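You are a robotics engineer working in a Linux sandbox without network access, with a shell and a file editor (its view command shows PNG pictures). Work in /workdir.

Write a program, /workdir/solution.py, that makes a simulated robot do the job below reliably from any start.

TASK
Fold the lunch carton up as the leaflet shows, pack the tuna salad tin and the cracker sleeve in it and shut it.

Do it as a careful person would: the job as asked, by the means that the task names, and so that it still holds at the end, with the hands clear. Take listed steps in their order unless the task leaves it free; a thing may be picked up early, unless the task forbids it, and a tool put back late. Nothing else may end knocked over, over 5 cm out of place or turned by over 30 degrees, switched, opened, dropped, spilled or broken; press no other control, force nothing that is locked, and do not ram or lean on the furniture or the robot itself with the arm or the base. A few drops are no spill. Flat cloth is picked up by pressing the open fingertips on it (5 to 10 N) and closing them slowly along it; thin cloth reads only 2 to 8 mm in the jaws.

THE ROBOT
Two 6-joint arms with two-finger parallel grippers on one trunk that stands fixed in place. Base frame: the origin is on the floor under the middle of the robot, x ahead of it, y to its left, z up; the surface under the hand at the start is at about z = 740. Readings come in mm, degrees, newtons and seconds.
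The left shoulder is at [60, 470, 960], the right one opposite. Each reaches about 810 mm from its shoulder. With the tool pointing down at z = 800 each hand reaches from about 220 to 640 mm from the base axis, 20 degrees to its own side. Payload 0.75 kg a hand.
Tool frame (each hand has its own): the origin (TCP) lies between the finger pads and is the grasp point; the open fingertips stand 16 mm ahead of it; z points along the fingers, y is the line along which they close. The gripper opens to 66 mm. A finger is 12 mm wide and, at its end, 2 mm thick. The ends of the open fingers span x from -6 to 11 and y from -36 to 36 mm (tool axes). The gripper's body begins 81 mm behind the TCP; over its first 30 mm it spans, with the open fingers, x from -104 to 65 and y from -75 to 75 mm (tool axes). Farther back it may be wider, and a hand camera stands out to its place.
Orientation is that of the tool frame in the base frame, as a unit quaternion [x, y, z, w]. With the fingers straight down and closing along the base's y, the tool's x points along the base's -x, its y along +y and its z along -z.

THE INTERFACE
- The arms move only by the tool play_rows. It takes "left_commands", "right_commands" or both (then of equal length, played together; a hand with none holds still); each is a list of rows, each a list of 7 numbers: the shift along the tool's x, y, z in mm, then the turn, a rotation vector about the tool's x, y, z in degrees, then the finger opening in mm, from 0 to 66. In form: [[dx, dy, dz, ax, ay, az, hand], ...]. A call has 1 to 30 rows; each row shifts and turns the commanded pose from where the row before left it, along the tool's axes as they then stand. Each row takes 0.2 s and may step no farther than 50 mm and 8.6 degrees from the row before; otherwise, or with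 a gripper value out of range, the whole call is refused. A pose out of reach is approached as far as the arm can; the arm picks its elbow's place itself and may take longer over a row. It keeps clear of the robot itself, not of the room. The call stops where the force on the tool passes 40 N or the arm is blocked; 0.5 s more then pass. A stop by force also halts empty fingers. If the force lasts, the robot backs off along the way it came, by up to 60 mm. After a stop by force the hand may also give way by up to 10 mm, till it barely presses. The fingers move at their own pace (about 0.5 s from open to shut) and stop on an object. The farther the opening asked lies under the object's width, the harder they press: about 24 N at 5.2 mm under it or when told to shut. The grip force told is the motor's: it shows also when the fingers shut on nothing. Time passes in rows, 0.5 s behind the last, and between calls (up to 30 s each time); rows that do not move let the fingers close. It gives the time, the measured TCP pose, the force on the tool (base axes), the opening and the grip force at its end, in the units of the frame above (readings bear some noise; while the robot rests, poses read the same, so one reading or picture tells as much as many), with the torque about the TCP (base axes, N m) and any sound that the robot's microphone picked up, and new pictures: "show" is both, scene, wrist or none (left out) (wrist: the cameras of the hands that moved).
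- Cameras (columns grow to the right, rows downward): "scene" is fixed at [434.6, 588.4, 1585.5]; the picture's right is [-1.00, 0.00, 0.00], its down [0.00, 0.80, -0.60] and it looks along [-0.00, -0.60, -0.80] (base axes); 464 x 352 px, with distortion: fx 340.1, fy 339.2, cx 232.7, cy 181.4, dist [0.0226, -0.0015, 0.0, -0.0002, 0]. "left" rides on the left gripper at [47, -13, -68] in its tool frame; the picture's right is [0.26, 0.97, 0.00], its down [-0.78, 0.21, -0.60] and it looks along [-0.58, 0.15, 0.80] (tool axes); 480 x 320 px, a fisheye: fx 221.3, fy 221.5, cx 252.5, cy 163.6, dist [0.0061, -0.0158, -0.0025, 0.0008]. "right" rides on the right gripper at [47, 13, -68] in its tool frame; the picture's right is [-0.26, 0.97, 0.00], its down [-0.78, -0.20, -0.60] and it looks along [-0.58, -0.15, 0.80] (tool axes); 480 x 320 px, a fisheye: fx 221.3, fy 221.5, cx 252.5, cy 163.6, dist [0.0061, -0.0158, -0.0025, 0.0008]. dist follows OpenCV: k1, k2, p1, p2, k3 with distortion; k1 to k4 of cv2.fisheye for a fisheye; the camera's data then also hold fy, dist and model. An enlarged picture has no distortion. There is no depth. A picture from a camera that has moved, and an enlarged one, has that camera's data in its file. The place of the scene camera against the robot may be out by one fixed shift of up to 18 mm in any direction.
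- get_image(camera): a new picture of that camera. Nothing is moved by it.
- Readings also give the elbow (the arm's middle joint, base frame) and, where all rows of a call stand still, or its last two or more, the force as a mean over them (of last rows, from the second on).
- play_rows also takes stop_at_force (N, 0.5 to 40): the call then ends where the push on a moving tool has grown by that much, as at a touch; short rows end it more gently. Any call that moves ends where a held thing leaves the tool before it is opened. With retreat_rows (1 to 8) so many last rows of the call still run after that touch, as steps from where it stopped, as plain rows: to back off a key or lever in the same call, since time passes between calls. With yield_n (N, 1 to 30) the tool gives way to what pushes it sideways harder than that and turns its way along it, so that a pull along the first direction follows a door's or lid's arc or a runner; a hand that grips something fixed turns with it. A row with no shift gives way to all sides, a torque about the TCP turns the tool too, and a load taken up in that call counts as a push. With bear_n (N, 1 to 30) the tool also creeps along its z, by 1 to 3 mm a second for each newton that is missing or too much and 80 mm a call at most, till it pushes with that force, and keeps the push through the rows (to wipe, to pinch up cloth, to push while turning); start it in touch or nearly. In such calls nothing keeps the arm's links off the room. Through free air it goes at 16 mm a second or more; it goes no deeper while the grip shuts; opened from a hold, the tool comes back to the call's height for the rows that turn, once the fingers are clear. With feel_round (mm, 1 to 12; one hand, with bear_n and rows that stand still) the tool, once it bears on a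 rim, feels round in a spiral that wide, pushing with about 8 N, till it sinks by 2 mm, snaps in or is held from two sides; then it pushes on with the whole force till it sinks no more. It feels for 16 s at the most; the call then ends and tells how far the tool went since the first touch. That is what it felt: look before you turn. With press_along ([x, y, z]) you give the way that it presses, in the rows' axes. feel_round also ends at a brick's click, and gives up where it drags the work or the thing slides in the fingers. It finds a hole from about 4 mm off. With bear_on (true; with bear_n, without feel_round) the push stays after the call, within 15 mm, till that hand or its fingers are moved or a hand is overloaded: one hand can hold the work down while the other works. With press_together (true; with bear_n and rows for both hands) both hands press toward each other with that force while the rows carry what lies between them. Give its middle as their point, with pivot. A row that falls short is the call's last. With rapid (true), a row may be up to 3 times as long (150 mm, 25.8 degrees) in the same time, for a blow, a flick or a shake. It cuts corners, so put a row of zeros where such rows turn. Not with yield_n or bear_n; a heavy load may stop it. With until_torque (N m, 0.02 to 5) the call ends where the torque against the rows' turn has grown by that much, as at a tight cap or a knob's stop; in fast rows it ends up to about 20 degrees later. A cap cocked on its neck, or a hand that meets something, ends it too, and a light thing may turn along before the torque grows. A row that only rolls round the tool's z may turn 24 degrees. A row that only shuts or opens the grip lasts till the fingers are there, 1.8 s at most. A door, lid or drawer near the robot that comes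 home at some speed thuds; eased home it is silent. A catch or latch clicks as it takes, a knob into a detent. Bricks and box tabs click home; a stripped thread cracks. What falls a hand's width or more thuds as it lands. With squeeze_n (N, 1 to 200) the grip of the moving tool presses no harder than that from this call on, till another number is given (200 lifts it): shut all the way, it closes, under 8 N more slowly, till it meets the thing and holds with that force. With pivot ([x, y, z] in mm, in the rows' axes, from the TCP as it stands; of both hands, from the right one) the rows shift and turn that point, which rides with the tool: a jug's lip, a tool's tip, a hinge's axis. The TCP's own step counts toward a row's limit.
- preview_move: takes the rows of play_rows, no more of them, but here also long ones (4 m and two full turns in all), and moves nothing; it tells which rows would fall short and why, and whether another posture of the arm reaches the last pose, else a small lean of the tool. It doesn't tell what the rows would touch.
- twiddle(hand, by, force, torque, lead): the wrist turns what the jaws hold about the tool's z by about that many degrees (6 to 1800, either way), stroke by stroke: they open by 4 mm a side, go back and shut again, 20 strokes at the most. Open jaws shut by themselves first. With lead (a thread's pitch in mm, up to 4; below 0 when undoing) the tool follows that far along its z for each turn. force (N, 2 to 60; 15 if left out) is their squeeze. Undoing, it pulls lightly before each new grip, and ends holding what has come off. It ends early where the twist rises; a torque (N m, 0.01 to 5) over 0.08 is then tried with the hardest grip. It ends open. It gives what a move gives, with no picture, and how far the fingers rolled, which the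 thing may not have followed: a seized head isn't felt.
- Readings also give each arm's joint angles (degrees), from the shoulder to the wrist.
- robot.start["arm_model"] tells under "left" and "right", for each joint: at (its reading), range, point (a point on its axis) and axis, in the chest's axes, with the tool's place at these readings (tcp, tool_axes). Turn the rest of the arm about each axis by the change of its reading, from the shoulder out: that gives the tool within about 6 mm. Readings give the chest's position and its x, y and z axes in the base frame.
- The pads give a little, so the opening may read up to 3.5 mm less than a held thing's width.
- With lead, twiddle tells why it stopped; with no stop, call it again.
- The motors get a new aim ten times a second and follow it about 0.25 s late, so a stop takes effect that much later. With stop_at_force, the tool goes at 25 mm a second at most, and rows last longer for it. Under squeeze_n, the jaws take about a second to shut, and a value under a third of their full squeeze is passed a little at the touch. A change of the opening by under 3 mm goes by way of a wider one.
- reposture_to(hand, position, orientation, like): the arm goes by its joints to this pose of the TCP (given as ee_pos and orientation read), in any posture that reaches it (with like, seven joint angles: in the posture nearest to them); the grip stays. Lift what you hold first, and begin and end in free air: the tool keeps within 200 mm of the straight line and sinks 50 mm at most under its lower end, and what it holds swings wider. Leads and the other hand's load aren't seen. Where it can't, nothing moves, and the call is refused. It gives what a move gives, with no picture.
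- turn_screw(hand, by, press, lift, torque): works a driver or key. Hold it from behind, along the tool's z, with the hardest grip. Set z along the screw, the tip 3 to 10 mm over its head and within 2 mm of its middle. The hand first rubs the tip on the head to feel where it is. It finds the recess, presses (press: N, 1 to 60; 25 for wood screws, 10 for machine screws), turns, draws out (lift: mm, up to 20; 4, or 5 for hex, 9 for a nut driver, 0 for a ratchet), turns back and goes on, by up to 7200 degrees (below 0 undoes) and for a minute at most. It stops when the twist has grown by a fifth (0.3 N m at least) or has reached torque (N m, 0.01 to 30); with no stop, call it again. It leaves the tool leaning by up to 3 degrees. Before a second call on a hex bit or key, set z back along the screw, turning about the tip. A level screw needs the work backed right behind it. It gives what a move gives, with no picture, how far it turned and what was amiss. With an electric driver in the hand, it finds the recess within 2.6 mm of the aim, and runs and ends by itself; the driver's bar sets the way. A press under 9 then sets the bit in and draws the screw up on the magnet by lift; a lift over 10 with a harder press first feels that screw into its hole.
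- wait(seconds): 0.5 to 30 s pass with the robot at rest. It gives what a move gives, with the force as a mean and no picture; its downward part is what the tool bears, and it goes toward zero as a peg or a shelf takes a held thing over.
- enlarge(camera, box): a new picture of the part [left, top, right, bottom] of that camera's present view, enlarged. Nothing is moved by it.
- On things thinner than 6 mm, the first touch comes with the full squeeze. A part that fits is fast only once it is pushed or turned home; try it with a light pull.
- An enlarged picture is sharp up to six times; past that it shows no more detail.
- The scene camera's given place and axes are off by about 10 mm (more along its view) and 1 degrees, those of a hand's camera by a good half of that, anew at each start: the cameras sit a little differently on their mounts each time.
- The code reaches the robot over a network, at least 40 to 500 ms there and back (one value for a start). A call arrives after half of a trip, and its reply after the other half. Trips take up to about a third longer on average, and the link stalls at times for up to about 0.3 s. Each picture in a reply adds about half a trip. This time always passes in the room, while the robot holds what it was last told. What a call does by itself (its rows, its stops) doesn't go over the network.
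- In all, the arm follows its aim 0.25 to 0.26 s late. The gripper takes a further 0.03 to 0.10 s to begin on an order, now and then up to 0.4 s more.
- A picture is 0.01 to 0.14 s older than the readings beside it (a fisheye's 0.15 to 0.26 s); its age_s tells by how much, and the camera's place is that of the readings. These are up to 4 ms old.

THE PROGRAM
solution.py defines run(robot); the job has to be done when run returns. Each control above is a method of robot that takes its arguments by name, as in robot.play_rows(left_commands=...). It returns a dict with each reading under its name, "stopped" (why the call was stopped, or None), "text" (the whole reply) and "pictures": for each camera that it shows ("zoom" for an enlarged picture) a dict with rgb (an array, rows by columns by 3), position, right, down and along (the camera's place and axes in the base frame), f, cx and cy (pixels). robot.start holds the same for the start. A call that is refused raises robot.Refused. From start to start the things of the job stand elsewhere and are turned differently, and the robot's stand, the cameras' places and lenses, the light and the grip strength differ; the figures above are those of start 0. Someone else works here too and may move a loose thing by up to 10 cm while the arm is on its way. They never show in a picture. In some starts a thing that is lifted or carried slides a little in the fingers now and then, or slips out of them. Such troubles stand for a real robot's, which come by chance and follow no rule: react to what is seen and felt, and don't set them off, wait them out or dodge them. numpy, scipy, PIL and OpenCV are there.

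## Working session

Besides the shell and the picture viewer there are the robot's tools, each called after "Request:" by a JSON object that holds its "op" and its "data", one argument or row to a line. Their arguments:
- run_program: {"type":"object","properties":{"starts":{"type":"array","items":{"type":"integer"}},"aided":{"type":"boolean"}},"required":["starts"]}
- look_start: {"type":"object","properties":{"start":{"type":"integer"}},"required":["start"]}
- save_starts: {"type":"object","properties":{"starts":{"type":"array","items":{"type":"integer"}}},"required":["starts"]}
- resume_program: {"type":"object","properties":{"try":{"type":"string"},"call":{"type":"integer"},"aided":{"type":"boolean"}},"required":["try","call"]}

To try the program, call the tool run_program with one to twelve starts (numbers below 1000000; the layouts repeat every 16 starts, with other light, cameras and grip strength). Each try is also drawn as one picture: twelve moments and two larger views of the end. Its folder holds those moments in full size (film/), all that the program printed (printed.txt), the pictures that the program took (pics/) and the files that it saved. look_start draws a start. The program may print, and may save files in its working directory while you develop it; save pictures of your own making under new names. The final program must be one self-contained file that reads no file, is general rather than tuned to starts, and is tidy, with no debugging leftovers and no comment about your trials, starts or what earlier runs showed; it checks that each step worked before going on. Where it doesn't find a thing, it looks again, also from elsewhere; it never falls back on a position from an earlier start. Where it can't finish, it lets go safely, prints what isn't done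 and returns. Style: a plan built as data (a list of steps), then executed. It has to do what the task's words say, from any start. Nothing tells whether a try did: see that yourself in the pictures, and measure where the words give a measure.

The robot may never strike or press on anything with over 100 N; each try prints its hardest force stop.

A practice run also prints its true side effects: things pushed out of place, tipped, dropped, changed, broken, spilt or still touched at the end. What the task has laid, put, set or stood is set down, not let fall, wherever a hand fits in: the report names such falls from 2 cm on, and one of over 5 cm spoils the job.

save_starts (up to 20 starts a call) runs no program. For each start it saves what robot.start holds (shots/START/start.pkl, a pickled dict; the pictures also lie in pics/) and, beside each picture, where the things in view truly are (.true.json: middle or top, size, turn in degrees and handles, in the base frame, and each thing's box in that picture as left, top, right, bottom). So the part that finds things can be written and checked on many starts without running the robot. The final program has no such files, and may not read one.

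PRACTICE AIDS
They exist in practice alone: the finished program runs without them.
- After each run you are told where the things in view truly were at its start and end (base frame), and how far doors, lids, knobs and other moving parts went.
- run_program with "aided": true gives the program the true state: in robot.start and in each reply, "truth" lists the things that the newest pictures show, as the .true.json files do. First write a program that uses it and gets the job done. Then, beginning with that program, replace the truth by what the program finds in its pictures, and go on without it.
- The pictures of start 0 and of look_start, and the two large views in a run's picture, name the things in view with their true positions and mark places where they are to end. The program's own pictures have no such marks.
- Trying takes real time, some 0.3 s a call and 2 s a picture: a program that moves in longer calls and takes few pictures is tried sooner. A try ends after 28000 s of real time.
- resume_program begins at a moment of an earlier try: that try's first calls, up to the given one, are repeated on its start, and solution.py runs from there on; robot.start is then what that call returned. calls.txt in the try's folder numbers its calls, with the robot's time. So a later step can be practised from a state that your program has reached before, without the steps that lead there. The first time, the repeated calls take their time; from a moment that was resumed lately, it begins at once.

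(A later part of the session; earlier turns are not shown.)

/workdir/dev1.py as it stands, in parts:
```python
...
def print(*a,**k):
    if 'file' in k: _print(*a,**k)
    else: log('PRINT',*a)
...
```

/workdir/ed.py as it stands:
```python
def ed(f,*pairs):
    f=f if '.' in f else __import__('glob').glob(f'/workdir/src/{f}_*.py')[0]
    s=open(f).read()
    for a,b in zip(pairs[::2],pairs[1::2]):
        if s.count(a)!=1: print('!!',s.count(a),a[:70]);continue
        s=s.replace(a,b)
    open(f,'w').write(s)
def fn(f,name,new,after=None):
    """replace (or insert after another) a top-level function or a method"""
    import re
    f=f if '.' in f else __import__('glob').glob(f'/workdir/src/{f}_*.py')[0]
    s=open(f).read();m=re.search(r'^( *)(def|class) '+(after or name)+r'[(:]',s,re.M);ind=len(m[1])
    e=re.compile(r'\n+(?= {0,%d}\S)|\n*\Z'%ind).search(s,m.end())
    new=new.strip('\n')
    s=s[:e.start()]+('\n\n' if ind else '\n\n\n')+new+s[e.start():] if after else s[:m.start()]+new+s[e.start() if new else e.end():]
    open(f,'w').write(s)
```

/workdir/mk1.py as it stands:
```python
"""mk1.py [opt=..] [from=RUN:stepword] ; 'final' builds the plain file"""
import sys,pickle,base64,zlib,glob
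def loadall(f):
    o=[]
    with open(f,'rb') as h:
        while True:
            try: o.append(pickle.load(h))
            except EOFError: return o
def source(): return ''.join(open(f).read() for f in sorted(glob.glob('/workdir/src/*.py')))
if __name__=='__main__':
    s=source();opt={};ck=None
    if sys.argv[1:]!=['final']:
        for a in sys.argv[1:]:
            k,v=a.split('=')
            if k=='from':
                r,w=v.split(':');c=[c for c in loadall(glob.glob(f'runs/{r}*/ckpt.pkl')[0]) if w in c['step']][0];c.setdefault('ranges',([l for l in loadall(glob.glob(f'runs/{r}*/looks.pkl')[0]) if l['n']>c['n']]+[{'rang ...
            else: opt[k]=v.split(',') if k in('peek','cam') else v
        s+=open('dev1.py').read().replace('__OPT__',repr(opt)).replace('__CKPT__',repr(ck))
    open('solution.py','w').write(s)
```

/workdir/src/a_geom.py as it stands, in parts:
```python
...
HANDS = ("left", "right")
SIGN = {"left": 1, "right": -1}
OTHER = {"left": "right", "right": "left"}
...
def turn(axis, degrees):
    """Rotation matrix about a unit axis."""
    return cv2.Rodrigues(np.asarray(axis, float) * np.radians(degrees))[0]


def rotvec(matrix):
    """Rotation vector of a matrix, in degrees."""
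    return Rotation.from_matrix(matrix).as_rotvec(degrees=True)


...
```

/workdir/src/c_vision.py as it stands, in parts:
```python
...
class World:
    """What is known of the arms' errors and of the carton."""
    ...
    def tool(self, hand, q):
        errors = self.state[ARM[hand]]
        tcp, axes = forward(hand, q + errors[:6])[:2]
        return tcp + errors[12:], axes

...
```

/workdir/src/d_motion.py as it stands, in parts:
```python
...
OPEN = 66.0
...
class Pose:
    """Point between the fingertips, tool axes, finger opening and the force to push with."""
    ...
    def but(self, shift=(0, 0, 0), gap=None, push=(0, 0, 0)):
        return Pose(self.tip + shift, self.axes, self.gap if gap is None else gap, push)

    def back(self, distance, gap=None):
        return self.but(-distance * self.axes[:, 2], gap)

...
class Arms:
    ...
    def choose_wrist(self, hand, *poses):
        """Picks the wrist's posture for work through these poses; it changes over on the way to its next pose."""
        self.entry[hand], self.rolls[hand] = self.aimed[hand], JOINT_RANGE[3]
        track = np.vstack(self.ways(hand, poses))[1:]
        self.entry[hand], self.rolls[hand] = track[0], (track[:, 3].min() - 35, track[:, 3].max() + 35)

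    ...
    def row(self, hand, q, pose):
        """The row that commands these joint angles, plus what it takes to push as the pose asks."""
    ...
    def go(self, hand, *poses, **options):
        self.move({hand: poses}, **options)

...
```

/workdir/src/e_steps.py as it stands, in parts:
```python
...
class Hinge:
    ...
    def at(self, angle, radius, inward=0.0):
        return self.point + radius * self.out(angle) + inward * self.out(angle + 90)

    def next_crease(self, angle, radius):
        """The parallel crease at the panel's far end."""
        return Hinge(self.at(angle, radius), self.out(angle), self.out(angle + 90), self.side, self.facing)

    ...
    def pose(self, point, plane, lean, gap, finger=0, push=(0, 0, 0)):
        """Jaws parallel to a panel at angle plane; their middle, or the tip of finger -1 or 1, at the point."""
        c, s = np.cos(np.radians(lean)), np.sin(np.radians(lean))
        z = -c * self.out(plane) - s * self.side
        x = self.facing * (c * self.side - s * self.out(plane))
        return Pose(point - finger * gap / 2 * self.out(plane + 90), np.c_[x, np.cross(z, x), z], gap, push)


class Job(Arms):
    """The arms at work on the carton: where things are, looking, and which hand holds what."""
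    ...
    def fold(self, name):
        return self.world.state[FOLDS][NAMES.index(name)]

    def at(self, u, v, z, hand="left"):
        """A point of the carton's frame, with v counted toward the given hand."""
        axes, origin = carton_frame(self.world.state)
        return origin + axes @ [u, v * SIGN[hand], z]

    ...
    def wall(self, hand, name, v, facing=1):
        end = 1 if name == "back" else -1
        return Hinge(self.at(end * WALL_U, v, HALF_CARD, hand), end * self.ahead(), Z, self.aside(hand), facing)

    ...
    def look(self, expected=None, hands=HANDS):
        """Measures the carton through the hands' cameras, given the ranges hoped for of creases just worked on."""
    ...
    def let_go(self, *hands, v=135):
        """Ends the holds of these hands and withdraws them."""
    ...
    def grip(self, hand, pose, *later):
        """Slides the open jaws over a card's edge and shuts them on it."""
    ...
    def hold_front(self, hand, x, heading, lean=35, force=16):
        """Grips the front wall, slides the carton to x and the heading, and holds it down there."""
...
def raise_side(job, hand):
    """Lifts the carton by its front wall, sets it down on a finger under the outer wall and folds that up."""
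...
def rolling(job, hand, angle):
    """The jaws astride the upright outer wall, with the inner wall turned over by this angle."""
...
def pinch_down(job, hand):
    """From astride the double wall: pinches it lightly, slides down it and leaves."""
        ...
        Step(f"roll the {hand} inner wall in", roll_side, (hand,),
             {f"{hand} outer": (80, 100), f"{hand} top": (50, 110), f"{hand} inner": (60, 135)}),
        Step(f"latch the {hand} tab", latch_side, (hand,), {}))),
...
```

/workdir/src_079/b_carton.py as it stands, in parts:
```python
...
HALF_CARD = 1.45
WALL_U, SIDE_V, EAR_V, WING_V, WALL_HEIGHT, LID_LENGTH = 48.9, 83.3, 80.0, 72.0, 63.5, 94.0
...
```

```bash
cd /workdir && awk '/roll_side|pinch/' runs/084_start12/moves.txt | head -16| cut -c1-130; sed -n 1,60p src/b_carton.py; grep -n "^32[3-9]" runs/082_start12/calls.txt | cut -c1-200; cat dry1.py | head -50
```

```text
306 roll_side:26 r at [  -5.5 -186.8   30.8] miss [-0.5  0.4 -0.3] F [-2.1 -3.2  3.9] g 0.0 
321 roll_side:32 l at [ 58.   43.2 126.4] miss [ 1.4  1.2 -0.8] F [ 9.6 -2.8 -1. ] g 1.8 
325 roll_side:33 r at [ -1.6 -68.3  62.7] miss [ 2.9 -2.2 -0.5] F [-1.4 -7.4  4.8] g 55.9 
328 roll_side:35 l at [ 43.9  45.3 126. ] miss [ 2.6  3.3 -1. ] F [ 7.6 -2.6  0. ] g 1.8 
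346 roll_side:36 r at [  0.4 -78.5  18.1] miss [-0.1  4.3  2.6] F [-3.4 -7.1  1.8] g 16.9 
347 pinch_down:3 r at [ -0.5 -82.2  24.9] miss [-0.5  0.6 -5.7] F [ 5.1  9.7 -7.3] g 15.9 
350 pinch_down:4 r at [ -0.2 -82.7  26.1] miss [-0.2  0.2 -4.5] F [ 4.   8.7 -6.2] g 15.6 
353 pinch_down:5 r at [  3.3 -78.6  16.9] miss [ 3.3  4.2 11.3] F [-2.4 -4.  13.3] g 9.6 
356 pinch_down:6 r at [  0.7 -80.9  18.6] miss [ 0.7  2.  -1. ] F [ 0.1  0.9 -3.7] g 9.6 
359 pinch_down:7 r at [  0.5 -81.6  20.1] miss [0.5 1.2 0.6] F [-0.6  0.8 -2.6] g 19.8 
362 pinch_down:8 r at [ -0.1 -82.3  23.7] miss [-0.1  0.5 -1.9] F [ 0.8  4.5 -3.7] g 39.8 
365 pinch_down:10 r at [   7.5 -142.3   86.3] miss [ 0.5  0.5 -1.2] F [ 3.3  7.5 -2.3] g 39.8 
368 roll_side:39 l at [ 51.3  39.4 126.8] miss [-2.1 -2.6 -0.6] F [-8.3  2.2  2.5] g 1.8 


# ------------------------------------------------------------ carton model
# Carton frame: u toward the lid, v to the left, z up from the table, origin under the floor's middle.

HALF_CARD = 1.45
WALL_U, SIDE_V, EAR_V, WING_V, WALL_HEIGHT, LID_LENGTH = 48.9, 83.3, 80.0, 72.0, 63.5, 94.0


def carton_panels():
    """For each panel: parent, a point of its crease, the crease's axis and its flat outline."""
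    def both_sides(half):
        return half + [(u, -v) for u, v in reversed(half)]

    panels = {
        "floor": (None, (0, 0), Y, both_sides([(-48.9, 83.3), (48.9, 83.3)])),
        "front": ("floor", (-48.9, 0), Y, both_sides(
            [(-101, 3), (-105.5, 9), (-111.1, 10.5), (-111.1, 80), (-48.9, 80)])),
        "back": ("floor", (48.9, 0), -Y, both_sides([(48.9, 80), (112.4, 80)])),
        "lid": ("back", (112.4, 0), -Y, both_sides([(112.4, 72), (206.4, 72)])),
        "tuck": ("lid", (206.4, 0), -Y, both_sides(
            [(206.4, 67.5), (241, 67.4), (249.2, 65.7), (256.1, 61.1), (261, 54.3), (263.1, 46)])),
    }
    ear = [(52.3, 80), (52.5, 120), (56, 124.1), (94, 124.1), (108.4, 99), (109.8, 80)]
    for side, s in SIGN.items():
        flaps = {
            "front ear": ("front", 80, [(-u, v) for u, v in ear]),
            "back ear": ("back", 80, ear),
            "outer": ("floor", 83.3, [(-48.9, 83.3), (-49.6, 88), (-50.2, 146.4),
                                      (50.2, 146.4), (49.6, 88), (48.9, 83.3)]),
            "top": (side + " outer", 146.4, [(-46, 146.4), (-46, 153.1), (46, 153.1), (46, 146.4)]),
            "inner": (side + " top", 153.1, [(-46, 153.1), (-43.5, 212.3), (-11, 212.3), (-9, 217),
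                                             (9, 217), (11, 212.3), (43.5, 212.3), (46, 153.1)]),
            "wing": ("lid", 72, [(115, 72), (117, 84), (123.7, 97), (137, 112.1),
                                 (154.5, 125.2), (181, 125.2), (200, 72)]),
        }
        for name, (parent, crease, outline) in flaps.items():
            panels[side + " " + name] = (parent, (0, s * crease), s * X, [(u, s * v) for u, v in outline])
    return panels


PANELS = carton_panels()
NAMES = list(PANELS)
PARENT = [NAMES.index(p[0]) if p[0] else -1 for p in PANELS.values()]
CREASE_POINT = np.array([[*p[1], HALF_CARD] for p in PANELS.values()])
CREASE_AXIS = np.array([p[2] for p in PANELS.values()])


def blank_cells(flat):
    """Row and column of flat points in the half-millimetre map of the blank."""
    cell = np.clip(np.rint((np.asarray(flat)[..., :2] + [150, 250]) * 2), 0, 999).astype(np.int32)
    return cell[..., 1], cell[..., 0]


def blank_map():
    """Map of the flat blank that holds each panel's number plus one."""
    labels = np.zeros((1000, 1000), np.uint8)
    for k, panel in enumerate(PANELS.values()):
        cv2.fillPoly(labels, [np.stack(blank_cells(panel[3])[::-1], 1)], k + 1)
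    return labels
323:323 704.4 s play_rows
324:324 706.5 s play_rows
325:325 712.5 s play_rows
326:326 713.7 s play_rows
327:327 714.8 s reposture_to
328:328 715.9 s reposture_to
329:329 717.6 s play_rows
"""dry1.py x,y,yaw,middle"""
import sys,mk1
exec(compile(mk1.source(),'sol','exec'))
np.set_printoptions(precision=0,suppress=True,linewidth=200)
G={};exec(open('geo.py').read().replace("src/d_motion.py","d_motion_old.py"),G);worst={};c0=eval(sys.argv[1])
def where():
    f=sys._getframe(2)
    while f.f_code.co_name in ('play','move','mv','go','settle','braced','play_rows','audit','set'): f=f.f_back
    return f'{STEP} {f.f_code.co_name}:{f.f_lineno-f.f_code.co_firstlineno}'
def audit(s,hs):
    if 'w' in sys.argv: return
    PP={}
    for h in HANDS:
        t,R=forward(h,job.aimed[h] if h in job.holds else s.q[h])[:2];PP[h]=G['parts'](h,Pose(t+R@FINGERTIP,R,s.g[h]))
    o=[('table',h,n,P[:,2].min()-740,22) for h in hs for n,P in PP[h].items() if n[0] not in 'tf']
    o+=[('stand',h,n,np.hypot(np.maximum(P[:,0]-150,0),np.maximum(P[:,2]-890,0)).min(),35) for h in hs for n,P in PP[h].items()]
    L,R=[np.vstack(list(PP[h].values()))[::7] for h in HANDS]
    o+=[('hands','','',G['cKDTree'](R).query(L,distance_upper_bound=30)[0].min(),20)]
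    R,S=panel_frames(job.world.state[FOLDS],*carton_frame(job.world.state));w=where()
    for h in hs:
        for n,P in PP[h].items():
            if n[0] in 'tf' and not FAST[0]: continue
            for j in range(len(NAMES)):
                L=(P[::3]-S[j])@R[j];o.append(('card',h,n[0].replace('t','f')+'/'+NAMES[j],np.hypot(G['DIST'][j][blank_cells(L)],np.maximum(abs(L[:,2]-1.45)-1.45,0)).min(),5))
    for *k,v,lim in o:
        k=(w,*k)
        if v<min(lim,worst.get(k,99)): worst[k]=v
class Fake:
    class Refused(Exception): pass
    def __init__(s):
        s.q={h:np.array([-52.5*SIGN[h],19.9,77.7,0,83.6,-52*SIGN[h]]) for h in HANDS};s.c={h:forward(h,s.q[h]-sag(h,s.q[h]))[:2] for h in HANDS};s.g={h:66 for h in HANDS};s.t=0;s.start=s.r()
    def r(s):
        d=dict(time=round(s.t),text='click' if 'pinch_down' in where() and 'latch' in STEP else '',stopped=None,pictures={})
        for h in HANDS:
            q=s.q[h].copy();t,R=forward(h,q)[:2];q[[0,3,5]]*=-SIGN[h]
            d.update({h+'_ee_pos':t,h+'_orientation':Rotation.from_matrix(R).as_quat(),h+'_finger_gap':max(s.g[h],50 if 'pack' in STEP else 2.4),h+'_contact_force':[0,0,0],h+'_joint angles':np.insert(q,2,0)})
        return d
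    def set(s,h):
        q,a=inverse(h,*s.c[h]);q=q[np.argmin(a**2+(q[:,3]-s.q[h][3])**2/300)]
        if abs(q-s.q[h]).max()>25: print('JUMP',where(),h,q,s.q[h])
        s.q[h]=q+sag(h,q)
    def reposture_to(s,**k): return s.r()
    def wait(s,seconds): s.t+=seconds;return s.r()
    def play_rows(s,**k):
        hs=[h for h in HANDS if h+'_commands' in k];s.t+=.8
        for rs in zip(*[k[h+'_commands'] for h in hs]):
            for h,r in zip(hs,rs):
                t,R=s.c[h];s.c[h]=t+R@r[:3],R@turn(r[3:6],1);s.g[h]=r[6];s.set(h)
            s.t+=.2
            if not any(job.goal[h].push.any() for h in hs): audit(s,hs)
```

```bash
cd /workdir && cat > off.py <<'E'
"""offline job from a checkpoint"""
import sys,mk1,glob
exec(compile(mk1.source(),'sol','exec'))
np.set_printoptions(precision=0,suppress=True,linewidth=200)
def job_from(run,word):
    c=[c for c in mk1.loadall(glob.glob(f'runs/{run}*/ckpt.pkl')[0]) if word in c['step']][0]
    job=Job.__new__(Job);job.world=World();job.world.state=c.pop('state');job.__dict__.update(c);job.goal={h:Pose(*g) for h,g in c['goal'].items()}
    def play(tracks,**k):
        for h,t in tracks.items():
            if job.show: print(h,'astray',np.array([np.linalg.norm(rotvec(job.world.tool(h,q)[1].T@p.axes)) for q,p in t])[::job.show],'\n  j4',np.array([q[3] for q,p in t])[::job.show],'\n  j5',np.array([q[4] for q,p in t])[::job.show])
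            for s in t: job.row(h,*s)
    job.play=play;job.show=0
    return job
E
cat > t20.py <<'E'
from off import *
job=job_from('082_start12','roll the right');hand='right'
def rising(share):
    side = job.side(hand, -5, facing=-1)
    return side.pose(side.at(17 + 73 * share, 108 - 12 * share, -2), 40, 15, max(share - 0.2, 0) * 70, 1)
aside=job.aside(hand)
entry = [rising(0).but(50 * aside + 110 * Z), rising(0).but(50 * aside + 4 * Z), rising(0)]
lifting = [*map(rising, (0.2, 0.4, 0.6, 0.8, 1)), *(rolling(job, hand, angle) for angle in range(10, 70, 11))]
closing = [rolling(job, hand, angle) for angle in range(70, 181, 10)]
job.choose_wrist(hand,*entry,*lifting,*closing);job.go(hand,*entry);job.show=2;job.go(hand,*lifting,step=6);job.go(hand,*closing,step=4)
R=turn(Z,job.heading)
for a,p in zip([-4,-3,-2,-1,0,*range(10,70,11),*range(70,181,10)],lifting+closing):
    t=(p.tip-job.at(0,0,0))@R;y=p.axes[:,1]@R*p.gap/2;print(a,t+y,t-y,round(p.gap))
E
python3 t20.py
```

```text
right astray [0. 0. 0. 0. 0. 0. 0. 0. 0. 0. 0. 0. 0. 0. 0. 0. 0.] 
  j4 [-39. -40. -41. -42. -43. -43. -43. -42. -42. -41. -40. -37. -38. -39. -40. -41. -42.] 
  j5 [-36. -34. -32. -30. -29. -27. -26. -24. -23. -22. -22. -26. -23. -20. -17. -14. -12.]
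right astray [0. 0. 1. 3. 3. 2. 0. 0. 0. 0. 0. 0. 0.] 
  j4 [-42. -42. -38. -27. -17. -11. -11. -14. -16. -18. -19. -20. -21.] 
  j5 [-11. -10.  -8.   0.   6.  13.  20.  27.  35.  42.  50.  57.  63.]
-4 [  -5. -174.   55.] [  -5. -174.   55.] 0
-3 [  -5. -165.   64.] [  -5. -156.   75.] 14
-2 [  -5. -152.   67.] [  -5. -134.   88.] 28
-1 [  -5. -137.   64.] [  -5. -110.   96.] 42
0 [  -5. -121.   55.] [ -5. -85.  97.] 56
10 [  -5. -112.   55.] [ -5. -79. 100.] 56
21 [  -5. -106.   55.] [ -5. -71.  99.] 56
32 [  -5. -100.   54.] [ -5. -64.  97.] 56
43 [ -5. -95.  52.] [ -5. -58.  94.] 56
54 [ -5. -90.  48.] [ -5. -52.  89.] 56
65 [ -5. -86.  43.] [ -5. -47.  83.] 56
70 [ -5. -85.  40.] [ -5. -45.  80.] 57
80 [ -5. -85.  32.] [ -5. -42.  73.] 60
90 [ -5. -85.  25.] [ -5. -40.  66.] 61
100 [ -4. -85.  23.] [ -4. -37.  59.] 60
110 [ -3. -85.  21.] [ -3. -36.  51.] 58
120 [ -3. -85.  19.] [ -3. -36.  43.] 55
130 [ -2. -85.  16.] [ -2. -38.  34.] 50
140 [ -1. -85.  14.] [ -1. -42.  26.] 45
150 [  0. -85.  11.] [  0. -48.  18.] 38
160 [  0. -85.  10.] [  0. -56.  13.] 29
170 [ -0. -85.  11.] [ -0. -66.  11.] 20
180 [  0. -90.  17.] [  0. -75.  15.] 16
```

```bash
cd /workdir && python3 mk1.py once=1 until=latch peek=roll_side:33,roll_side:36,pinch_down:3,pinch_down:5 cam=right "from=082_start12:roll the right"
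```

```text
resume 082_start12 305 roll the right inner wall in
```

Request:
{"op": "resume_program", "data": {
  "try": "082_start12",
  "call": 305,
  "aided": true
}}

```text
start 12: the program ran to its end; ended at 750 s after 44 calls; force stops 0; side effects: none; picture: runs/085_start12/film.png
truly, at the start (base frame, mm): lunch carton middle [332.0, 22.0, 741.0], turned -89.0 degrees; tuna salad tin middle [349.0, 327.0, 749.0], turned -101.0 degrees; lunch carton inside top [336.0, 22.0, 743.0], turned -89.0 degrees; cracker sleeve middle [406.0, -263.0, 749.0], turned -94.0 degrees; lunch carton right outer wall middle [333.0, -93.0, 741.0], turned to -0.0 degrees (shut 90.0, open 0.0); lunch carton right wall top middle [334.0, -128.0, 741.0], turned to -0.0 degrees (shut 90.0, open 0.0); lunch carton right inner wall middle [334.0, -162.0, 741.0], turned to -0.0 degrees (shut 90.0, open 0.0); lunch carton left inner wall middle [329.0, 206.0, 741.0], turned to -0.0 degrees (shut 90.0, open 0.0); lunch carton left wall top middle [330.0, 172.0, 741.0], turned to -0.0 degrees (shut 90.0, open 0.0); lunch carton right front ear middle [254.0, -81.0, 741.0], turned to -0.0 degrees (shut 90.0, open 0.0); lunch carton right back ear middle [412.0, -78.0, 741.0], turned to 0.0 degrees (shut 90.0, open 0.0); lunch carton left outer wall middle [330.0, 137.0, 741.0], turned to -0.0 degrees (shut 90.0, open 0.0); lunch carton left back ear middle [409.0, 124.0, 741.0], turned to 0.0 degrees (shut 90.0, open 0.0); lunch carton front wall middle [252.0, 21.0, 741.0], turned to 0.0 degrees (shut 90.0, open 0.0); lunch carton back wall middle [412.0, 23.0, 741.0], turned to -0.0 degrees (shut 90.0, open 0.0); lunch carton left front ear middle [251.0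, 122.0, 741.0], turned to -0.0 degrees (shut 90.0, open 0.0)
truly, at the end (base frame, mm): lunch carton middle [390.0, 12.0, 741.0], turned -99.0 degrees; tuna salad tin middle [349.0, 327.0, 749.0], turned -101.0 degrees; lunch carton inside top [394.0, 12.0, 743.0], turned -99.0 degrees; cracker sleeve middle [406.0, -263.0, 749.0], turned -94.0 degrees; lunch carton right lid wing middle [436.0, -91.0, 851.0], turned to -0.4 degrees (shut 90.0, open 0.0); lunch carton left lid wing middle [466.0, 96.0, 851.0], turned to 0.2 degrees (shut 90.0, open 0.0); lunch carton right inner wall middle [375.0, -80.0, 804.0], turned to 65.5 degrees (shut 90.0, open 0.0); lunch carton right wall top middle [370.0, -110.0, 793.0], turned to 50.2 degrees (shut 90.0, open 0.0); lunch carton tuck flap middle [459.0, 1.0, 926.0], turned to 0.2 degrees (shut 90.0, open 0.0); lunch carton lid middle [451.0, 2.0, 851.0], turned to 1.4 degrees (shut 90.0, open 0.0); lunch carton right outer wall middle [373.0, -90.0, 766.0], turned to 49.7 degrees (shut 90.0, open 0.0); lunch carton right front ear middle [348.0, -62.0, 773.0], turned to 89.5 degrees (shut 90.0, open 0.0); lunch carton right back ear middle [408.0, -76.0, 774.0], turned to 79.8 degrees (shut 90.0, open 0.0); lunch carton left back ear middle [436.0, 93.0, 774.0], turned to 70.8 degrees (shut 90.0, open 0.0); lunch carton left front ear middle [373.0, 92.0, 773.0], turned to 100.7 degrees (shut 90.0, open 0.0); lunch carton left wall top middle [414.0, 160.0, 742.0], turned to 0.6 degrees (shut 90.0, open 0.0)
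truly, parts that move: lunch carton right outer wall turns from 90 (shut) to 0 (open) degrees: -0 at the start, -0 to 90.8 on the way, 49.7 at the end; lunch carton right wall top turns from 90 (shut) to 0 (open) degrees: -0 at the start, -0 to 73.2 on the way, 50.2 at the end; lunch carton right inner wall turns from 90 (shut) to 0 (open) degrees: -0 at the start, -0 to 110.7 on the way, 65.5 at the end; lunch carton left inner wall turns from 90 (shut) to 0 (open) degrees: -0 at the start, -0 to 0.5 on the way, 0.5 at the end; lunch carton left wall top turns from 90 (shut) to 0 (open) degrees: -0 at the start, -0 to 0.7 on the way, 0.6 at the end; lunch carton right front ear turns from 90 (shut) to 0 (open) degrees: -0 at the start, -0 to 103 on the way, 89.5 at the end; lunch carton right back ear turns from 90 (shut) to 0 (open) degrees: 0 at the start, 0 to 95.3 on the way, 79.8 at the end; lunch carton left outer wall turns from 90 (shut) to 0 (open) degrees: -0 at the start, -0 to 0.9 on the way, 0.9 at the end
```

```bash
cd /workdir && cat runs/085_start12/log.txt | cut -c1-200;  awk '/roll_side:3|pinch/' runs/085_start12/moves.txt | head -8| cut -c1-130
```

```text
STEP roll the right inner wall in 305 0
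  LOOK 314 [400.4  16.3  -8.3] err [ 0.4 -0.3 -0.1] ag 0.63 tilt 0 F=87 B=73(nan) lbe=77(71) rfe=96(103) ro=44(42) 
   PEEK 324 roll_side:33 [399.6  19.3  -9.2] 0 B=84 L=4 rbe=95 ro=91 rt=53 ri=12
   PEEK 327 roll_side:36 [400.1  17.3  -9. ] 0 B=91 rfe=90 rbe=90 rt=72 ri=102
   TEXT 328 pinch_down:3 ['stopped in row 6 (right hand): the held thing left the tool; the comma']
   PEEK 332 pinch_down:3 [400.1  14.3  -9. ] 1 ri=104
   PEEK 335 pinch_down:5 [402.2  17.9  -8.4] 0 rt=69 ri=111
  LOOK 349 [398.2  13.9  -9.2] err [ 0.4 -1.4 -0.4] ag 0.63 tilt 0 F=86(nan) B=83(nan) lbe=76(71) rbe=77(80) ro=49 rt=67(50) ri=51(66) 
FAILED the right outer crease stands at 49 degrees, the right inner crease stands at 51 degrees
321 roll_side:32 l at [ 58.1  42.1 128.8] miss [1.5 0.1 1.6] F [ 8.9 -4.3  1.2] g 1.8 
323 roll_side:33 r at [ -1.7 -67.6  62.8] miss [ 2.8 -1.4 -0.4] F [-3.3 -7.1  3.4] g 55.9 
325 roll_side:35 l at [ 43.4  43.2 128.4] miss [2.1 1.2 1.5] F [ 6.1 -2.2  0.8] g 1.8 
326 roll_side:36 r at [  1.3 -76.5  20.5] miss [0.8 6.4 4.9] F [-3.4 -5.3  3.5] g 16.9 
331 pinch_down:3 r at [  0.6 -81.1  28.7] miss [ 0.6  1.8 -1.9] F [ 1.1  1.1 -4.2] g 15.6 
333 pinch_down:4 r at [  0.5 -81.2  29.7] miss [ 0.5  1.6 -0.9] F [3.  5.9 0. ] g 10.7 
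334 pinch_down:5 r at [  4.1 -79.1  14.4] miss [4.1 3.7 8.9] F [-0.3 -0.8  7.9] g 10.4 
336 pinch_down:6 r at [ -0.2 -82.1  16.7] miss [-0.2  0.7 -2.9] F [ 0.9  2.8 -4.8] g 10.7 
```

```bash
cd /workdir && sed -n '/^class World/,/^# -----.*item/p' src/c_vision.py | sed -n 1,175p
```

```text
class World:
    """What is known of the arms' errors and of the carton."""

    def __init__(self):
        self.state = np.zeros(FOLDS.stop)
        self.state[PLACE] = 360, 0, 0
        self.ranges = np.zeros((len(NAMES), 2))

    def tool(self, hand, q):
        errors = self.state[ARM[hand]]
        tcp, axes = forward(hand, q + errors[:6])[:2]
        return tcp + errors[12:], axes

    def postures(self, hand, tcp, axes):
        errors = self.state[ARM[hand]]
        q, astray = inverse(hand, tcp - errors[12:], axes)
        return q - errors[:6], astray

    def assume(self, ranges):
        """Takes creases to stand in these ranges."""
        for name, limits in ranges.items():
            self.ranges[NAMES.index(name)], self.state[FOLDS][NAMES.index(name)] = limits, np.mean(limits)

    def agreement(self, views, state):
        found, shown = sum(Outline(view, state).agreement() for view in views)
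        return found / max(shown, 40)

    def calibrate(self, views):
        """Learns the arms' and cameras' errors from pictures of the flat blank; gives the views that fit."""
        doubt = np.diag(np.r_[CAMERA_DOUBT, 20, 20, 2, np.zeros(len(NAMES))] ** 2)
        state, covariance, fitting = self.state, doubt, []
        for view in 2 * views:
            if view not in fitting:
                starts = [state] + best_places([view], state, covariance, 4000, ALL_PANELS, 4)
                fits = [refine([view], start, state, covariance, (5, 4, 3, 3, 2, 2, 1.5, 1.2)) for start in starts]
                fit = max(fits, key=lambda fit: total_score([view], fit[0]))
                if self.agreement([view], fit[0]) > 0.4:
                    state, covariance = fit
                    fitting.append(view)
        if fitting:
            self.state = refine(fitting, state, self.state, doubt, (2, 1.5, 1.2, 1.2, 1.2))[0]
        return fitting

    def locate(self, views, reach, expected):
        """Finds the carton within reach mm. Its creases stay in their ranges, but for those that were just worked
        on and are expected in new ones. Gives the state, the ranges from now on, and how well the pictures agree.
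        """
        worked, ranges = [NAMES.index(name) for name in expected], self.ranges.copy()
        hoped, firm = np.reshape(list(expected.values()), (-1, 2)), ~CARRIED[:, worked].any(1)

        def belief():
            doubts = np.r_[np.zeros(PLACE.start), reach / 2, reach / 2, reach / 5, np.ptp(ranges, 1) / 6]
            return np.r_[self.state[:FOLDS.start], ranges.mean(1)], np.diag(doubts ** 2)

        def partly_folded(share):
            start = state.copy()
            start[FOLDS][worked] += share * (hoped.mean(1) - start[FOLDS][worked])
            return best_folds(views, start, [(crease, (-21, 120)) for crease in worked])

        starts = best_places(views, self.state, belief()[1], max(1200, int(5 * reach ** 2)), firm, 3)
        fits = [refine(views, start, *belief(), (3, 2, 1.5), firm)[0] for start in [self.state] + starts]
        state = max(fits, key=lambda fit: total_score(views, fit, firm))
        state = best_folds(views, state, [(k, ranges[k]) for k in np.flatnonzero(firm & (np.ptp(ranges, 1) > 15))])
        state = max(map(partly_folded, (1, 0.5, 0)[:2 * len(worked) - 1]), key=lambda fit: total_score(views, fit))
        for crease, (low, high) in zip(worked, hoped):
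            angle = state[FOLDS][crease]
            ranges[crease] = (low, high) if low - 5 < angle < high + 5 else (angle - 10, angle + 10)
        state = refine(views, state, *belief(), (3, 2, 2, 1.5, 1.2, 1.2))[0]
        return state, ranges, self.agreement(views, state)


Item = namedtuple("Item", "name size blue")
TIN, SLEEVE = Item("tuna salad tin", (82, 52, 18), True), Item("cracker sleeve", (80, 48, 18), False)


def likeness(view, item):
    """For each pixel: 1 on the item's colour, -1 on wood or card, about 0 on pale print, glare and the robot."""
    red, green, blue = cv2.split(view.colour)
    wood = (view.clear > 0) & (red - blue > 0.3)
    yellow, ruddy, light = (channel - np.median(channel[wood]) for channel in (green - blue, red - green, green))
    own = np.clip((blue - red - 0.3 if item.blue else np.minimum(yellow - 0.17, light + 0.9)) / 0.08, -1, 1)
    pale = np.clip(np.minimum(light - 0.2, -2 * ruddy - 0.05) / 0.08, -1, 0.2)
    like = np.maximum(own, pale)
    return np.where(like > 0, like, like * view.clear)


def box_outline(view, camera, item, axes, centre):
    """Silhouette of an item in a view."""
    grid = np.stack(np.meshgrid(*[np.linspace(-0.5, 0.5, n) for n in (7, 5, 2)]), -1).reshape(-1, 3)
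    points = (grid * item.size) @ axes.T + centre
    return cv2.convexHull(view.pixels((points - camera[0]) @ camera[1]).astype(np.float32))[:, 0]


def fit_box(view, camera, item, placed, start):
    """The numbers for which placed(numbers) covers the item's pixels best, and how well it does (to 1)."""
    sums = np.cumsum(likeness(view, item), axis=1)

    def cover(numbers):
        corners = box_outline(view, camera, item, *placed(numbers))
        sides = np.roll(corners, -1, 0) - corners
        points = corners[:, None] + np.linspace(0.05, 0.95, 10)[:, None] * sides[:, None] - [0.5, 0]
        points[..., 0] = np.minimum(points[..., 0], sums.shape[1] - 1)
        return sample(sums, points)[..., 0].mean(1) @ sides[:, 1], cv2.contourArea(corners) + 1

    best = minimize(lambda numbers: -cover(numbers)[0], start, method="Nelder-Mead",
                    options={"initial_simplex": start + 5 * np.eye(4, 3), "xatol": 0.1, "fatol": 1}).x
    return best, np.divide(*cover(best))


def item_lying(view, camera, item, height, middle, reach):
    """x, y and heading of an item that lies at this height within reach of the middle, and how sure that is."""
    span = np.arange(-reach - 60, reach + 60, 3.0)
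    ground = np.stack(np.meshgrid(span + middle[0], span + middle[1], [height + item.size[2] / 2]), -1)[:, :, 0]
    plan = sample(likeness(view, item), view.pixels((ground - camera[0]) @ camera[1]))[..., 0]
    stencil = np.stack(np.meshgrid(*2 * [np.arange(-60, 61, 3.0)]), -1)
    options = []
    for heading in range(-90, 90, 10):
        outside = (abs(stencil @ turn(Z, heading)[:2, :2]) - np.array(item.size[:2]) / 2).max(-1)
        _, match, _, (column, row) = cv2.minMaxLoc(
            cv2.matchTemplate(plan, np.float32(1.5 * (outside < 0) - 0.5 * (outside < 15)), cv2.TM_CCORR))
        options.append((match, *ground[row + 20, column + 20, :2], heading))
    return fit_box(view, camera, item, lambda n: (turn(Z, n[2]), [*n[:2], ground[0, 0, 2]]), max(options)[1:])
```

```bash
cd /workdir && python3 - <<'E'
from ed import *
fn('e','roll_side','''
def crease_top(job, hand, start):
    """Bends the crease at the outer wall's top on its own, so that it will push the tab down into the slot."""
    top = job.side(hand, -5, 64.5, -1)

    def bending(angle, radius=17, force=0):
        gap = (2 + radius * np.sin(np.radians(max(angle, 60)))) / np.cos(np.radians(55))
        return top.pose(top.at(90 + angle, radius, -HALF_CARD), 35, 15, max(gap, 33), 1, -force * Z)

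    job.go(hand, bending(start, 30), bending(start), step=6)
    job.go(hand, bending(70, force=2), bending(90, force=5), *2 * [bending(112, force=8)], step=3)
    job.go(hand, bending(80), bending(start + 20), bending(start + 20, 34), step=5)


def roll_side(job, hand):
    """Straddles the side flap, rolls its inner wall over the ears and wipes it down toward the slot."""
    holder, first = OTHER[hand], job.fold(OTHER[hand] + " outer") < 80
    if job.fold(hand + " outer") < 22:
        raise_side(job, hand)
    if holder not in job.holds:
        job.hold_front(holder, 405, 8 * SIGN[hand])

    def rising(share):
        side = job.side(hand, -5, facing=-1)
        return side.pose(side.at(17 + 73 * share, 108 - 12 * share, -2), 40, 15, max(share - 0.2, 0) * 70, 1)

    def lid_pose(back, lid):
        crease = job.wall(holder, "back", 42, -1).next_crease(back, WALL_HEIGHT)
        return crease.pose(crease.at(lid, 62.5), lid, 45, 0, push=-2 * Z)

    aside, side = job.aside(hand), job.side(hand, -5, facing=-1)
    straight = job.fold(hand + " top") + job.fold(hand + " inner") < 60
    if straight:
        entry = [rising(0).but(50 * aside + 110 * Z), rising(0).but(50 * aside + 4 * Z), rising(0)]
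        lifting = [*map(rising, (0.2, 0.4, 0.6, 0.8, 1)), *(rolling(job, hand, angle) for angle in range(10, 51, 10))]
    else:
        lifting = [side.pose(side.at(angle, 30, -HALF_CARD), 10 + angle / 2, 15, OPEN, -1) for angle in (46, 60, 75, 90)]
        entry = [lifting[0].back(70).but(70 * Z), lifting[0].back(70), lifting[0]]
    closing = [rolling(job, hand, angle) for angle in range(70 if straight else 110, 181, 10)]
    job.choose_wrist(hand, *entry, *lifting, rolling(job, hand, 0), *closing)
    job.go(hand, *entry, step=25)
    if first:
        job.let_go(holder)
        job.look()
        job.grip(holder, lid_pose(job.fold("back"), job.fold("lid")), lid_pose(91, 8))
        job.holds[holder] = "lid"
        job.go(holder, lid_pose(86, 2), step=3)
    job.go(hand, *lifting, step=5)
    crease_top(job, hand, 22 if straight else 65)
    if first:
        job.go(holder, lid_pose(90, 7), step=3)
    job.go(hand, *closing, step=4)
    pinch_down(job, hand)
    if first:
        job.go(holder, lid_pose(87, 2), step=4)
        job.let_go(*HANDS)
''')
ed('e','f"{hand} top": (50, 110), f"{hand} inner": (60, 135)','f"{hand} top": (30, 130), f"{hand} inner": (30, 150)')
E
python3 mk1.py once=1 until=left peek=crease_top,roll_side:36,roll_side:38,pinch_down:3,pinch_down:5 cam=right "from=082_start12:roll the right"; grep -n "" src/e_steps.py | sed -n '/def roll_side/,/pinch_down/p' | grep -E "def roll|closing, step|lifting, step"
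```

```text
resume 082_start12 305 roll the right inner wall in
408:def roll_side(job, hand):
441:    job.go(hand, *lifting, step=5)
445:    job.go(hand, *closing, step=4)
```

Request:
{"op": "resume_program", "data": {
  "try": "082_start12",
  "call": 305,
  "aided": true
}}

```text
start 12: the program ran to its end; ended at 803 s after 71 calls; force stops 0; side effects: lunch carton front is still touched; picture: runs/086_start12/film.png
truly, at the start (base frame, mm): lunch carton middle [332.0, 22.0, 741.0], turned -89.0 degrees; tuna salad tin middle [349.0, 327.0, 749.0], turned -101.0 degrees; lunch carton inside top [336.0, 22.0, 743.0], turned -89.0 degrees; cracker sleeve middle [406.0, -263.0, 749.0], turned -94.0 degrees; lunch carton right outer wall middle [333.0, -93.0, 741.0], turned to -0.0 degrees (shut 90.0, open 0.0); lunch carton right wall top middle [334.0, -128.0, 741.0], turned to -0.0 degrees (shut 90.0, open 0.0); lunch carton right inner wall middle [334.0, -162.0, 741.0], turned to -0.0 degrees (shut 90.0, open 0.0); lunch carton left inner wall middle [329.0, 206.0, 741.0], turned to -0.0 degrees (shut 90.0, open 0.0); lunch carton left wall top middle [330.0, 172.0, 741.0], turned to -0.0 degrees (shut 90.0, open 0.0); lunch carton right front ear middle [254.0, -81.0, 741.0], turned to -0.0 degrees (shut 90.0, open 0.0); lunch carton right back ear middle [412.0, -78.0, 741.0], turned to 0.0 degrees (shut 90.0, open 0.0); lunch carton left outer wall middle [330.0, 137.0, 741.0], turned to -0.0 degrees (shut 90.0, open 0.0); lunch carton left back ear middle [409.0, 124.0, 741.0], turned to 0.0 degrees (shut 90.0, open 0.0); lunch carton front wall middle [252.0, 21.0, 741.0], turned to 0.0 degrees (shut 90.0, open 0.0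); lunch carton back wall middle [412.0, 23.0, 741.0], turned to -0.0 degrees (shut 90.0, open 0.0); lunch carton left front ear middle [251.0, 122.0, 741.0], turned to -0.0 degrees (shut 90.0, open 0.0)
truly, at the end (base frame, mm): lunch carton middle [392.0, 17.0, 742.0], turned -91.0 degrees; tuna salad tin middle [349.0, 327.0, 749.0], turned -101.0 degrees; lunch carton inside top [396.0, 17.0, 743.0], turned -91.0 degrees; cracker sleeve middle [406.0, -263.0, 749.0], turned -94.0 degrees; lunch carton left front ear middle [363.0, 93.0, 773.0], turned to 100.7 degrees (shut 90.0, open 0.0); lunch carton front wall middle [341.0, 17.0, 773.0], turned to 86.3 degrees (shut 90.0, open 0.0); lunch carton left back ear middle [424.0, 103.0, 773.0], turned to 70.8 degrees (shut 90.0, open 0.0); lunch carton left outer wall middle [393.0, 132.0, 742.0], turned to 0.6 degrees (shut 90.0, open 0.0); lunch carton back wall middle [443.0, 16.0, 773.0], turned to 86.7 degrees (shut 90.0, open 0.0); lunch carton right lid wing middle [447.0, -79.0, 851.0], turned to -1.3 degrees (shut 90.0, open 0.0); lunch carton lid middle [448.0, 16.0, 852.0], turned to 0.1 degrees (shut 90.0, open 0.0); lunch carton left lid wing middle [448.0, 111.0, 851.0], turned to 0.2 degrees (shut 90.0, open 0.0); lunch carton left wall top middle [394.0, 167.0, 742.0], turned to 0.6 degrees (shut 90.0, open 0.0); lunch carton right inner wall middle [391.0, -60.0, 773.0], turned to 84.9 degrees (shut 90.0, open 0.0); lunch carton right wall top middle [391.0, -64.0, 804.0], turned to 94.4 degrees (shut 90.0, open 0.0); lunch carton right outer wall middle [391.0, -67.0, 773.0], turned to 89.5 degrees (shut 90.0, open 0.0)
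truly, parts that move: lunch carton right outer wall turns from 90 (shut) to 0 (open) degrees: -0 at the start, -0 to 90.8 on the way, 89.5 at the end; lunch carton right wall top turns from 90 (shut) to 0 (open) degrees: -0 at the start, -0 to 94.6 on the way, 94.4 at the end; lunch carton right inner wall turns from 90 (shut) to 0 (open) degrees: -0 at the start, -0 to 111.1 on the way, 84.9 at the end; lunch carton left inner wall turns from 90 (shut) to 0 (open) degrees: -0 at the start, -0 to 0.5 on the way, 0.5 at the end; lunch carton left wall top turns from 90 (shut) to 0 (open) degrees: -0 at the start, -0 to 0.7 on the way, 0.6 at the end; lunch carton right front ear turns from 90 (shut) to 0 (open) degrees: -0 at the start, -0 to 104 on the way, 89.4 at the end; lunch carton right back ear turns from 90 (shut) to 0 (open) degrees: 0 at the start, 0 to 95.3 on the way, 89.4 at the end; lunch carton left outer wall turns from 90 (shut) to 0 (open) degrees: -0 at the start, -0 to 0.9 on the way, 0.6 at the end
```

```bash
cd /workdir && cat runs/086_start12/log.txt | cut -c1-200;  awk '/roll_side:3|pinch|crease/' runs/086_start12/moves.txt | head -12| cut -c1-130; sed -n '/fold the left front/,$p' runs/082_start5/log.txt | head -12 | cut -c1-260; grep fold_front_ear runs/082_start5/moves.txt | head -4 | cut -c1-140
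```

```text
STEP roll the right inner wall in 305 0
  LOOK 314 [400.4  16.1  -8.4] err [ 0.3 -0.3  0.1] ag 0.62 tilt 0 F=87 B=73(nan) rfe=96(103) ro=44(42) 
   PEEK 325 crease_top:8 [398.2  19.8  -9.4] 0 B=85 L=3 rbe=89 ro=89 rt=20
   PEEK 327 crease_top:9 [398.6  20.2  -9.2] 0 rbe=95 rt=93 ri=11
   PEEK 329 crease_top:10 [398.2  19.8  -9.2] 0 rbe=88 ro=82 rt=57 ri=2
   PEEK 331 roll_side:36 [399.1  19.3  -9. ] 0 B=90 L=6
   TEXT 333 pinch_down:3 ['stopped in row 6 (right hand): the held thing left the tool; the comma']
   PEEK 337 pinch_down:3 [399.5  13.9  -8.9] 1 rfe=90 ro=89 rt=73 ri=101
   PEEK 340 pinch_down:5 [401.2  18.3  -7.8] 0 rt=69 ri=111
  LOOK 354 [400.8  15.8  -9. ] err [ 0.2 -0.4  0.1] ag 0.59 tilt 0 F=87(nan) B=87(nan) L=0 lbe=77(71) ro=89 rt=90(77) ri=97(102) 
STEP latch the right tab 354 758.4
  LOOK 364 [401.3  18.1  -0.8] err [ 0.7 -1.   0.1] ag 0.64 tilt 0 F=87 B=87 rt=86(77) 
   TEXT 369 press:5 ['heard: click']
  LOOK 376 [400.6  18.5  -0.4] err [ 0.7 -1.4  0.1] ag 0.66 tilt 0 F=87 B=86 rt=90(94) ri=90(85) 
STEP raise the left side wall 376 802.0
321 roll_side:32 l at [ 56.1  43.7 123.6] miss [ 0.6  1.7 -3.6] F [ 9.3 -3.6 -2.1] g 1.8 
323 roll_side:33 r at [ -1.  -75.9  68.2] miss [ 3.4 -3.3 -2.2] F [-2.  -8.   4.3] g 55.6 
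324 crease_top:8 r at [ -3.6 -87.9  66. ] miss [ 1.4 -0.1 -1.3] F [1.  1.4 3.4] g 33.0 
326 crease_top:9 r at [ -2.5 -75.   49. ] miss [2.5 1.5 3. ] F [-3.6 -6.5 14.6] g 34.3 
328 crease_top:10 r at [ -3.7 -77.9  67.1] miss [ 1.3 -0.6 -1.2] F [-0.3 -1.4 -4.4] g 54.9 
330 roll_side:36 l at [ 42.   44.8 124.2] miss [ 0.7  2.8 -2.7] F [ 7.5 -2.9 -1. ] g 1.8 
332 roll_side:37 r at [  0.9 -75.4  21.4] miss [0.3 7.3 5.8] F [-3.5 -5.4  5.2] g 17.2 
336 pinch_down:3 r at [  0.  -80.3  28.5] miss [ 0.   2.5 -2.1] F [ 3.7  7.  -6. ] g 16.1 
338 pinch_down:4 r at [  0.7 -81.9  29.1] miss [ 0.7  1.  -1.5] F [ 4.4  6.3 -4.9] g 9.9 
339 pinch_down:5 r at [  4.9 -78.6  21.3] miss [ 4.9  4.3 15.7] F [-2.6 -5.2 16.5] g 10.4 
341 pinch_down:6 r at [  1.4 -79.7  20.6] miss [1.4 3.1 1.1] F [ 1.7  5.1 -2.5] g 9.9 
342 pinch_down:7 r at [  1.3 -80.2  21.3] miss [1.3 2.6 1.7] F [ 2.1  5.6 -3.5] g 20.0 
STEP fold the left front ear in 196 377.1
  LOOK 208 [387.   13.    2.1] err [ 0.   0.2 -0.1] ag 0.69 tilt 0 F=90 B=85 
   TEXT 209 fold_front_ear:13 ["left hand OOR: row 20 (row 20: the arm would meet the robot's body; short by 16.0 mm and 0.0 degrees)"]
PRINT Trying to fold the left front ear in: out of reach
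  LOOK 222 [388.8  13.7   0.9] err [ 0.1  0.2 -0.2] ag 0.66 tilt 0 F=87(nan) B=84(nan) lfe=-14 lbe=-16(-10) rbe=-18(-10) 
  LOOK 234 [388.8   9.5   0.8] err [-0.2  0.5 -0. ] ag 0.61 tilt 0 F=87 B=83 
   TEXT 235 fold_front_ear:13 ["left hand OOR: row 20 (row 20: the arm would meet the robot's body; short by 3.0 mm and 0.0 degrees)"]
   TEXT 240 travel:5 ["left hand OOR: row 9 (row 9: the arm can't take that pose from this posture; short by 7.0 mm and 3.0 degrees)"]
  LOOK 244 [389.2   8.2   0.4] err [ 1.1  0.2 -0.4] ag 0.65 tilt 0 F=89 B=82 lfe=-18(-14) 
PRINT Trying to fold the left front ear in: the left front ear crease stands at -18 degrees
  LOOK 255 [388.5   8.    0.4] err [0.5 0.3 0.3] ag 0.68 tilt 0 F=89(nan) B=82(nan) lfe=-17(-14) rfe=-21(-14) rbe=-16(-10) 
  LOOK 267 [389.3   8.9   0.3] err [0.2 0.3 0.2] ag 0.64 tilt 0 F=88 B=82 
235 fold_front_ear:13 l at [-71.4 150.6  67.8] miss [-0.5 45.4 29.5] F [-0.1  2.7  4. ] g 0.0 
236 fold_front_ear:14 l at [-49.8 100.7  70.4] miss [ 0.5 43.7 31. ] F [-4.2  1.6  2.9] g 4.3 
237 fold_front_ear:15 l at [-49.7 100.7  70.4] miss [ 0.7 43.6 31. ] F [-2.   0.   3.5] g 0.0 
238 fold_front_ear:16 l at [-37.4 116.2  72.4] miss [ 0.1 43.7 32.2] F [ 2.7 -2.1 -5.5] g 50.0 
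```

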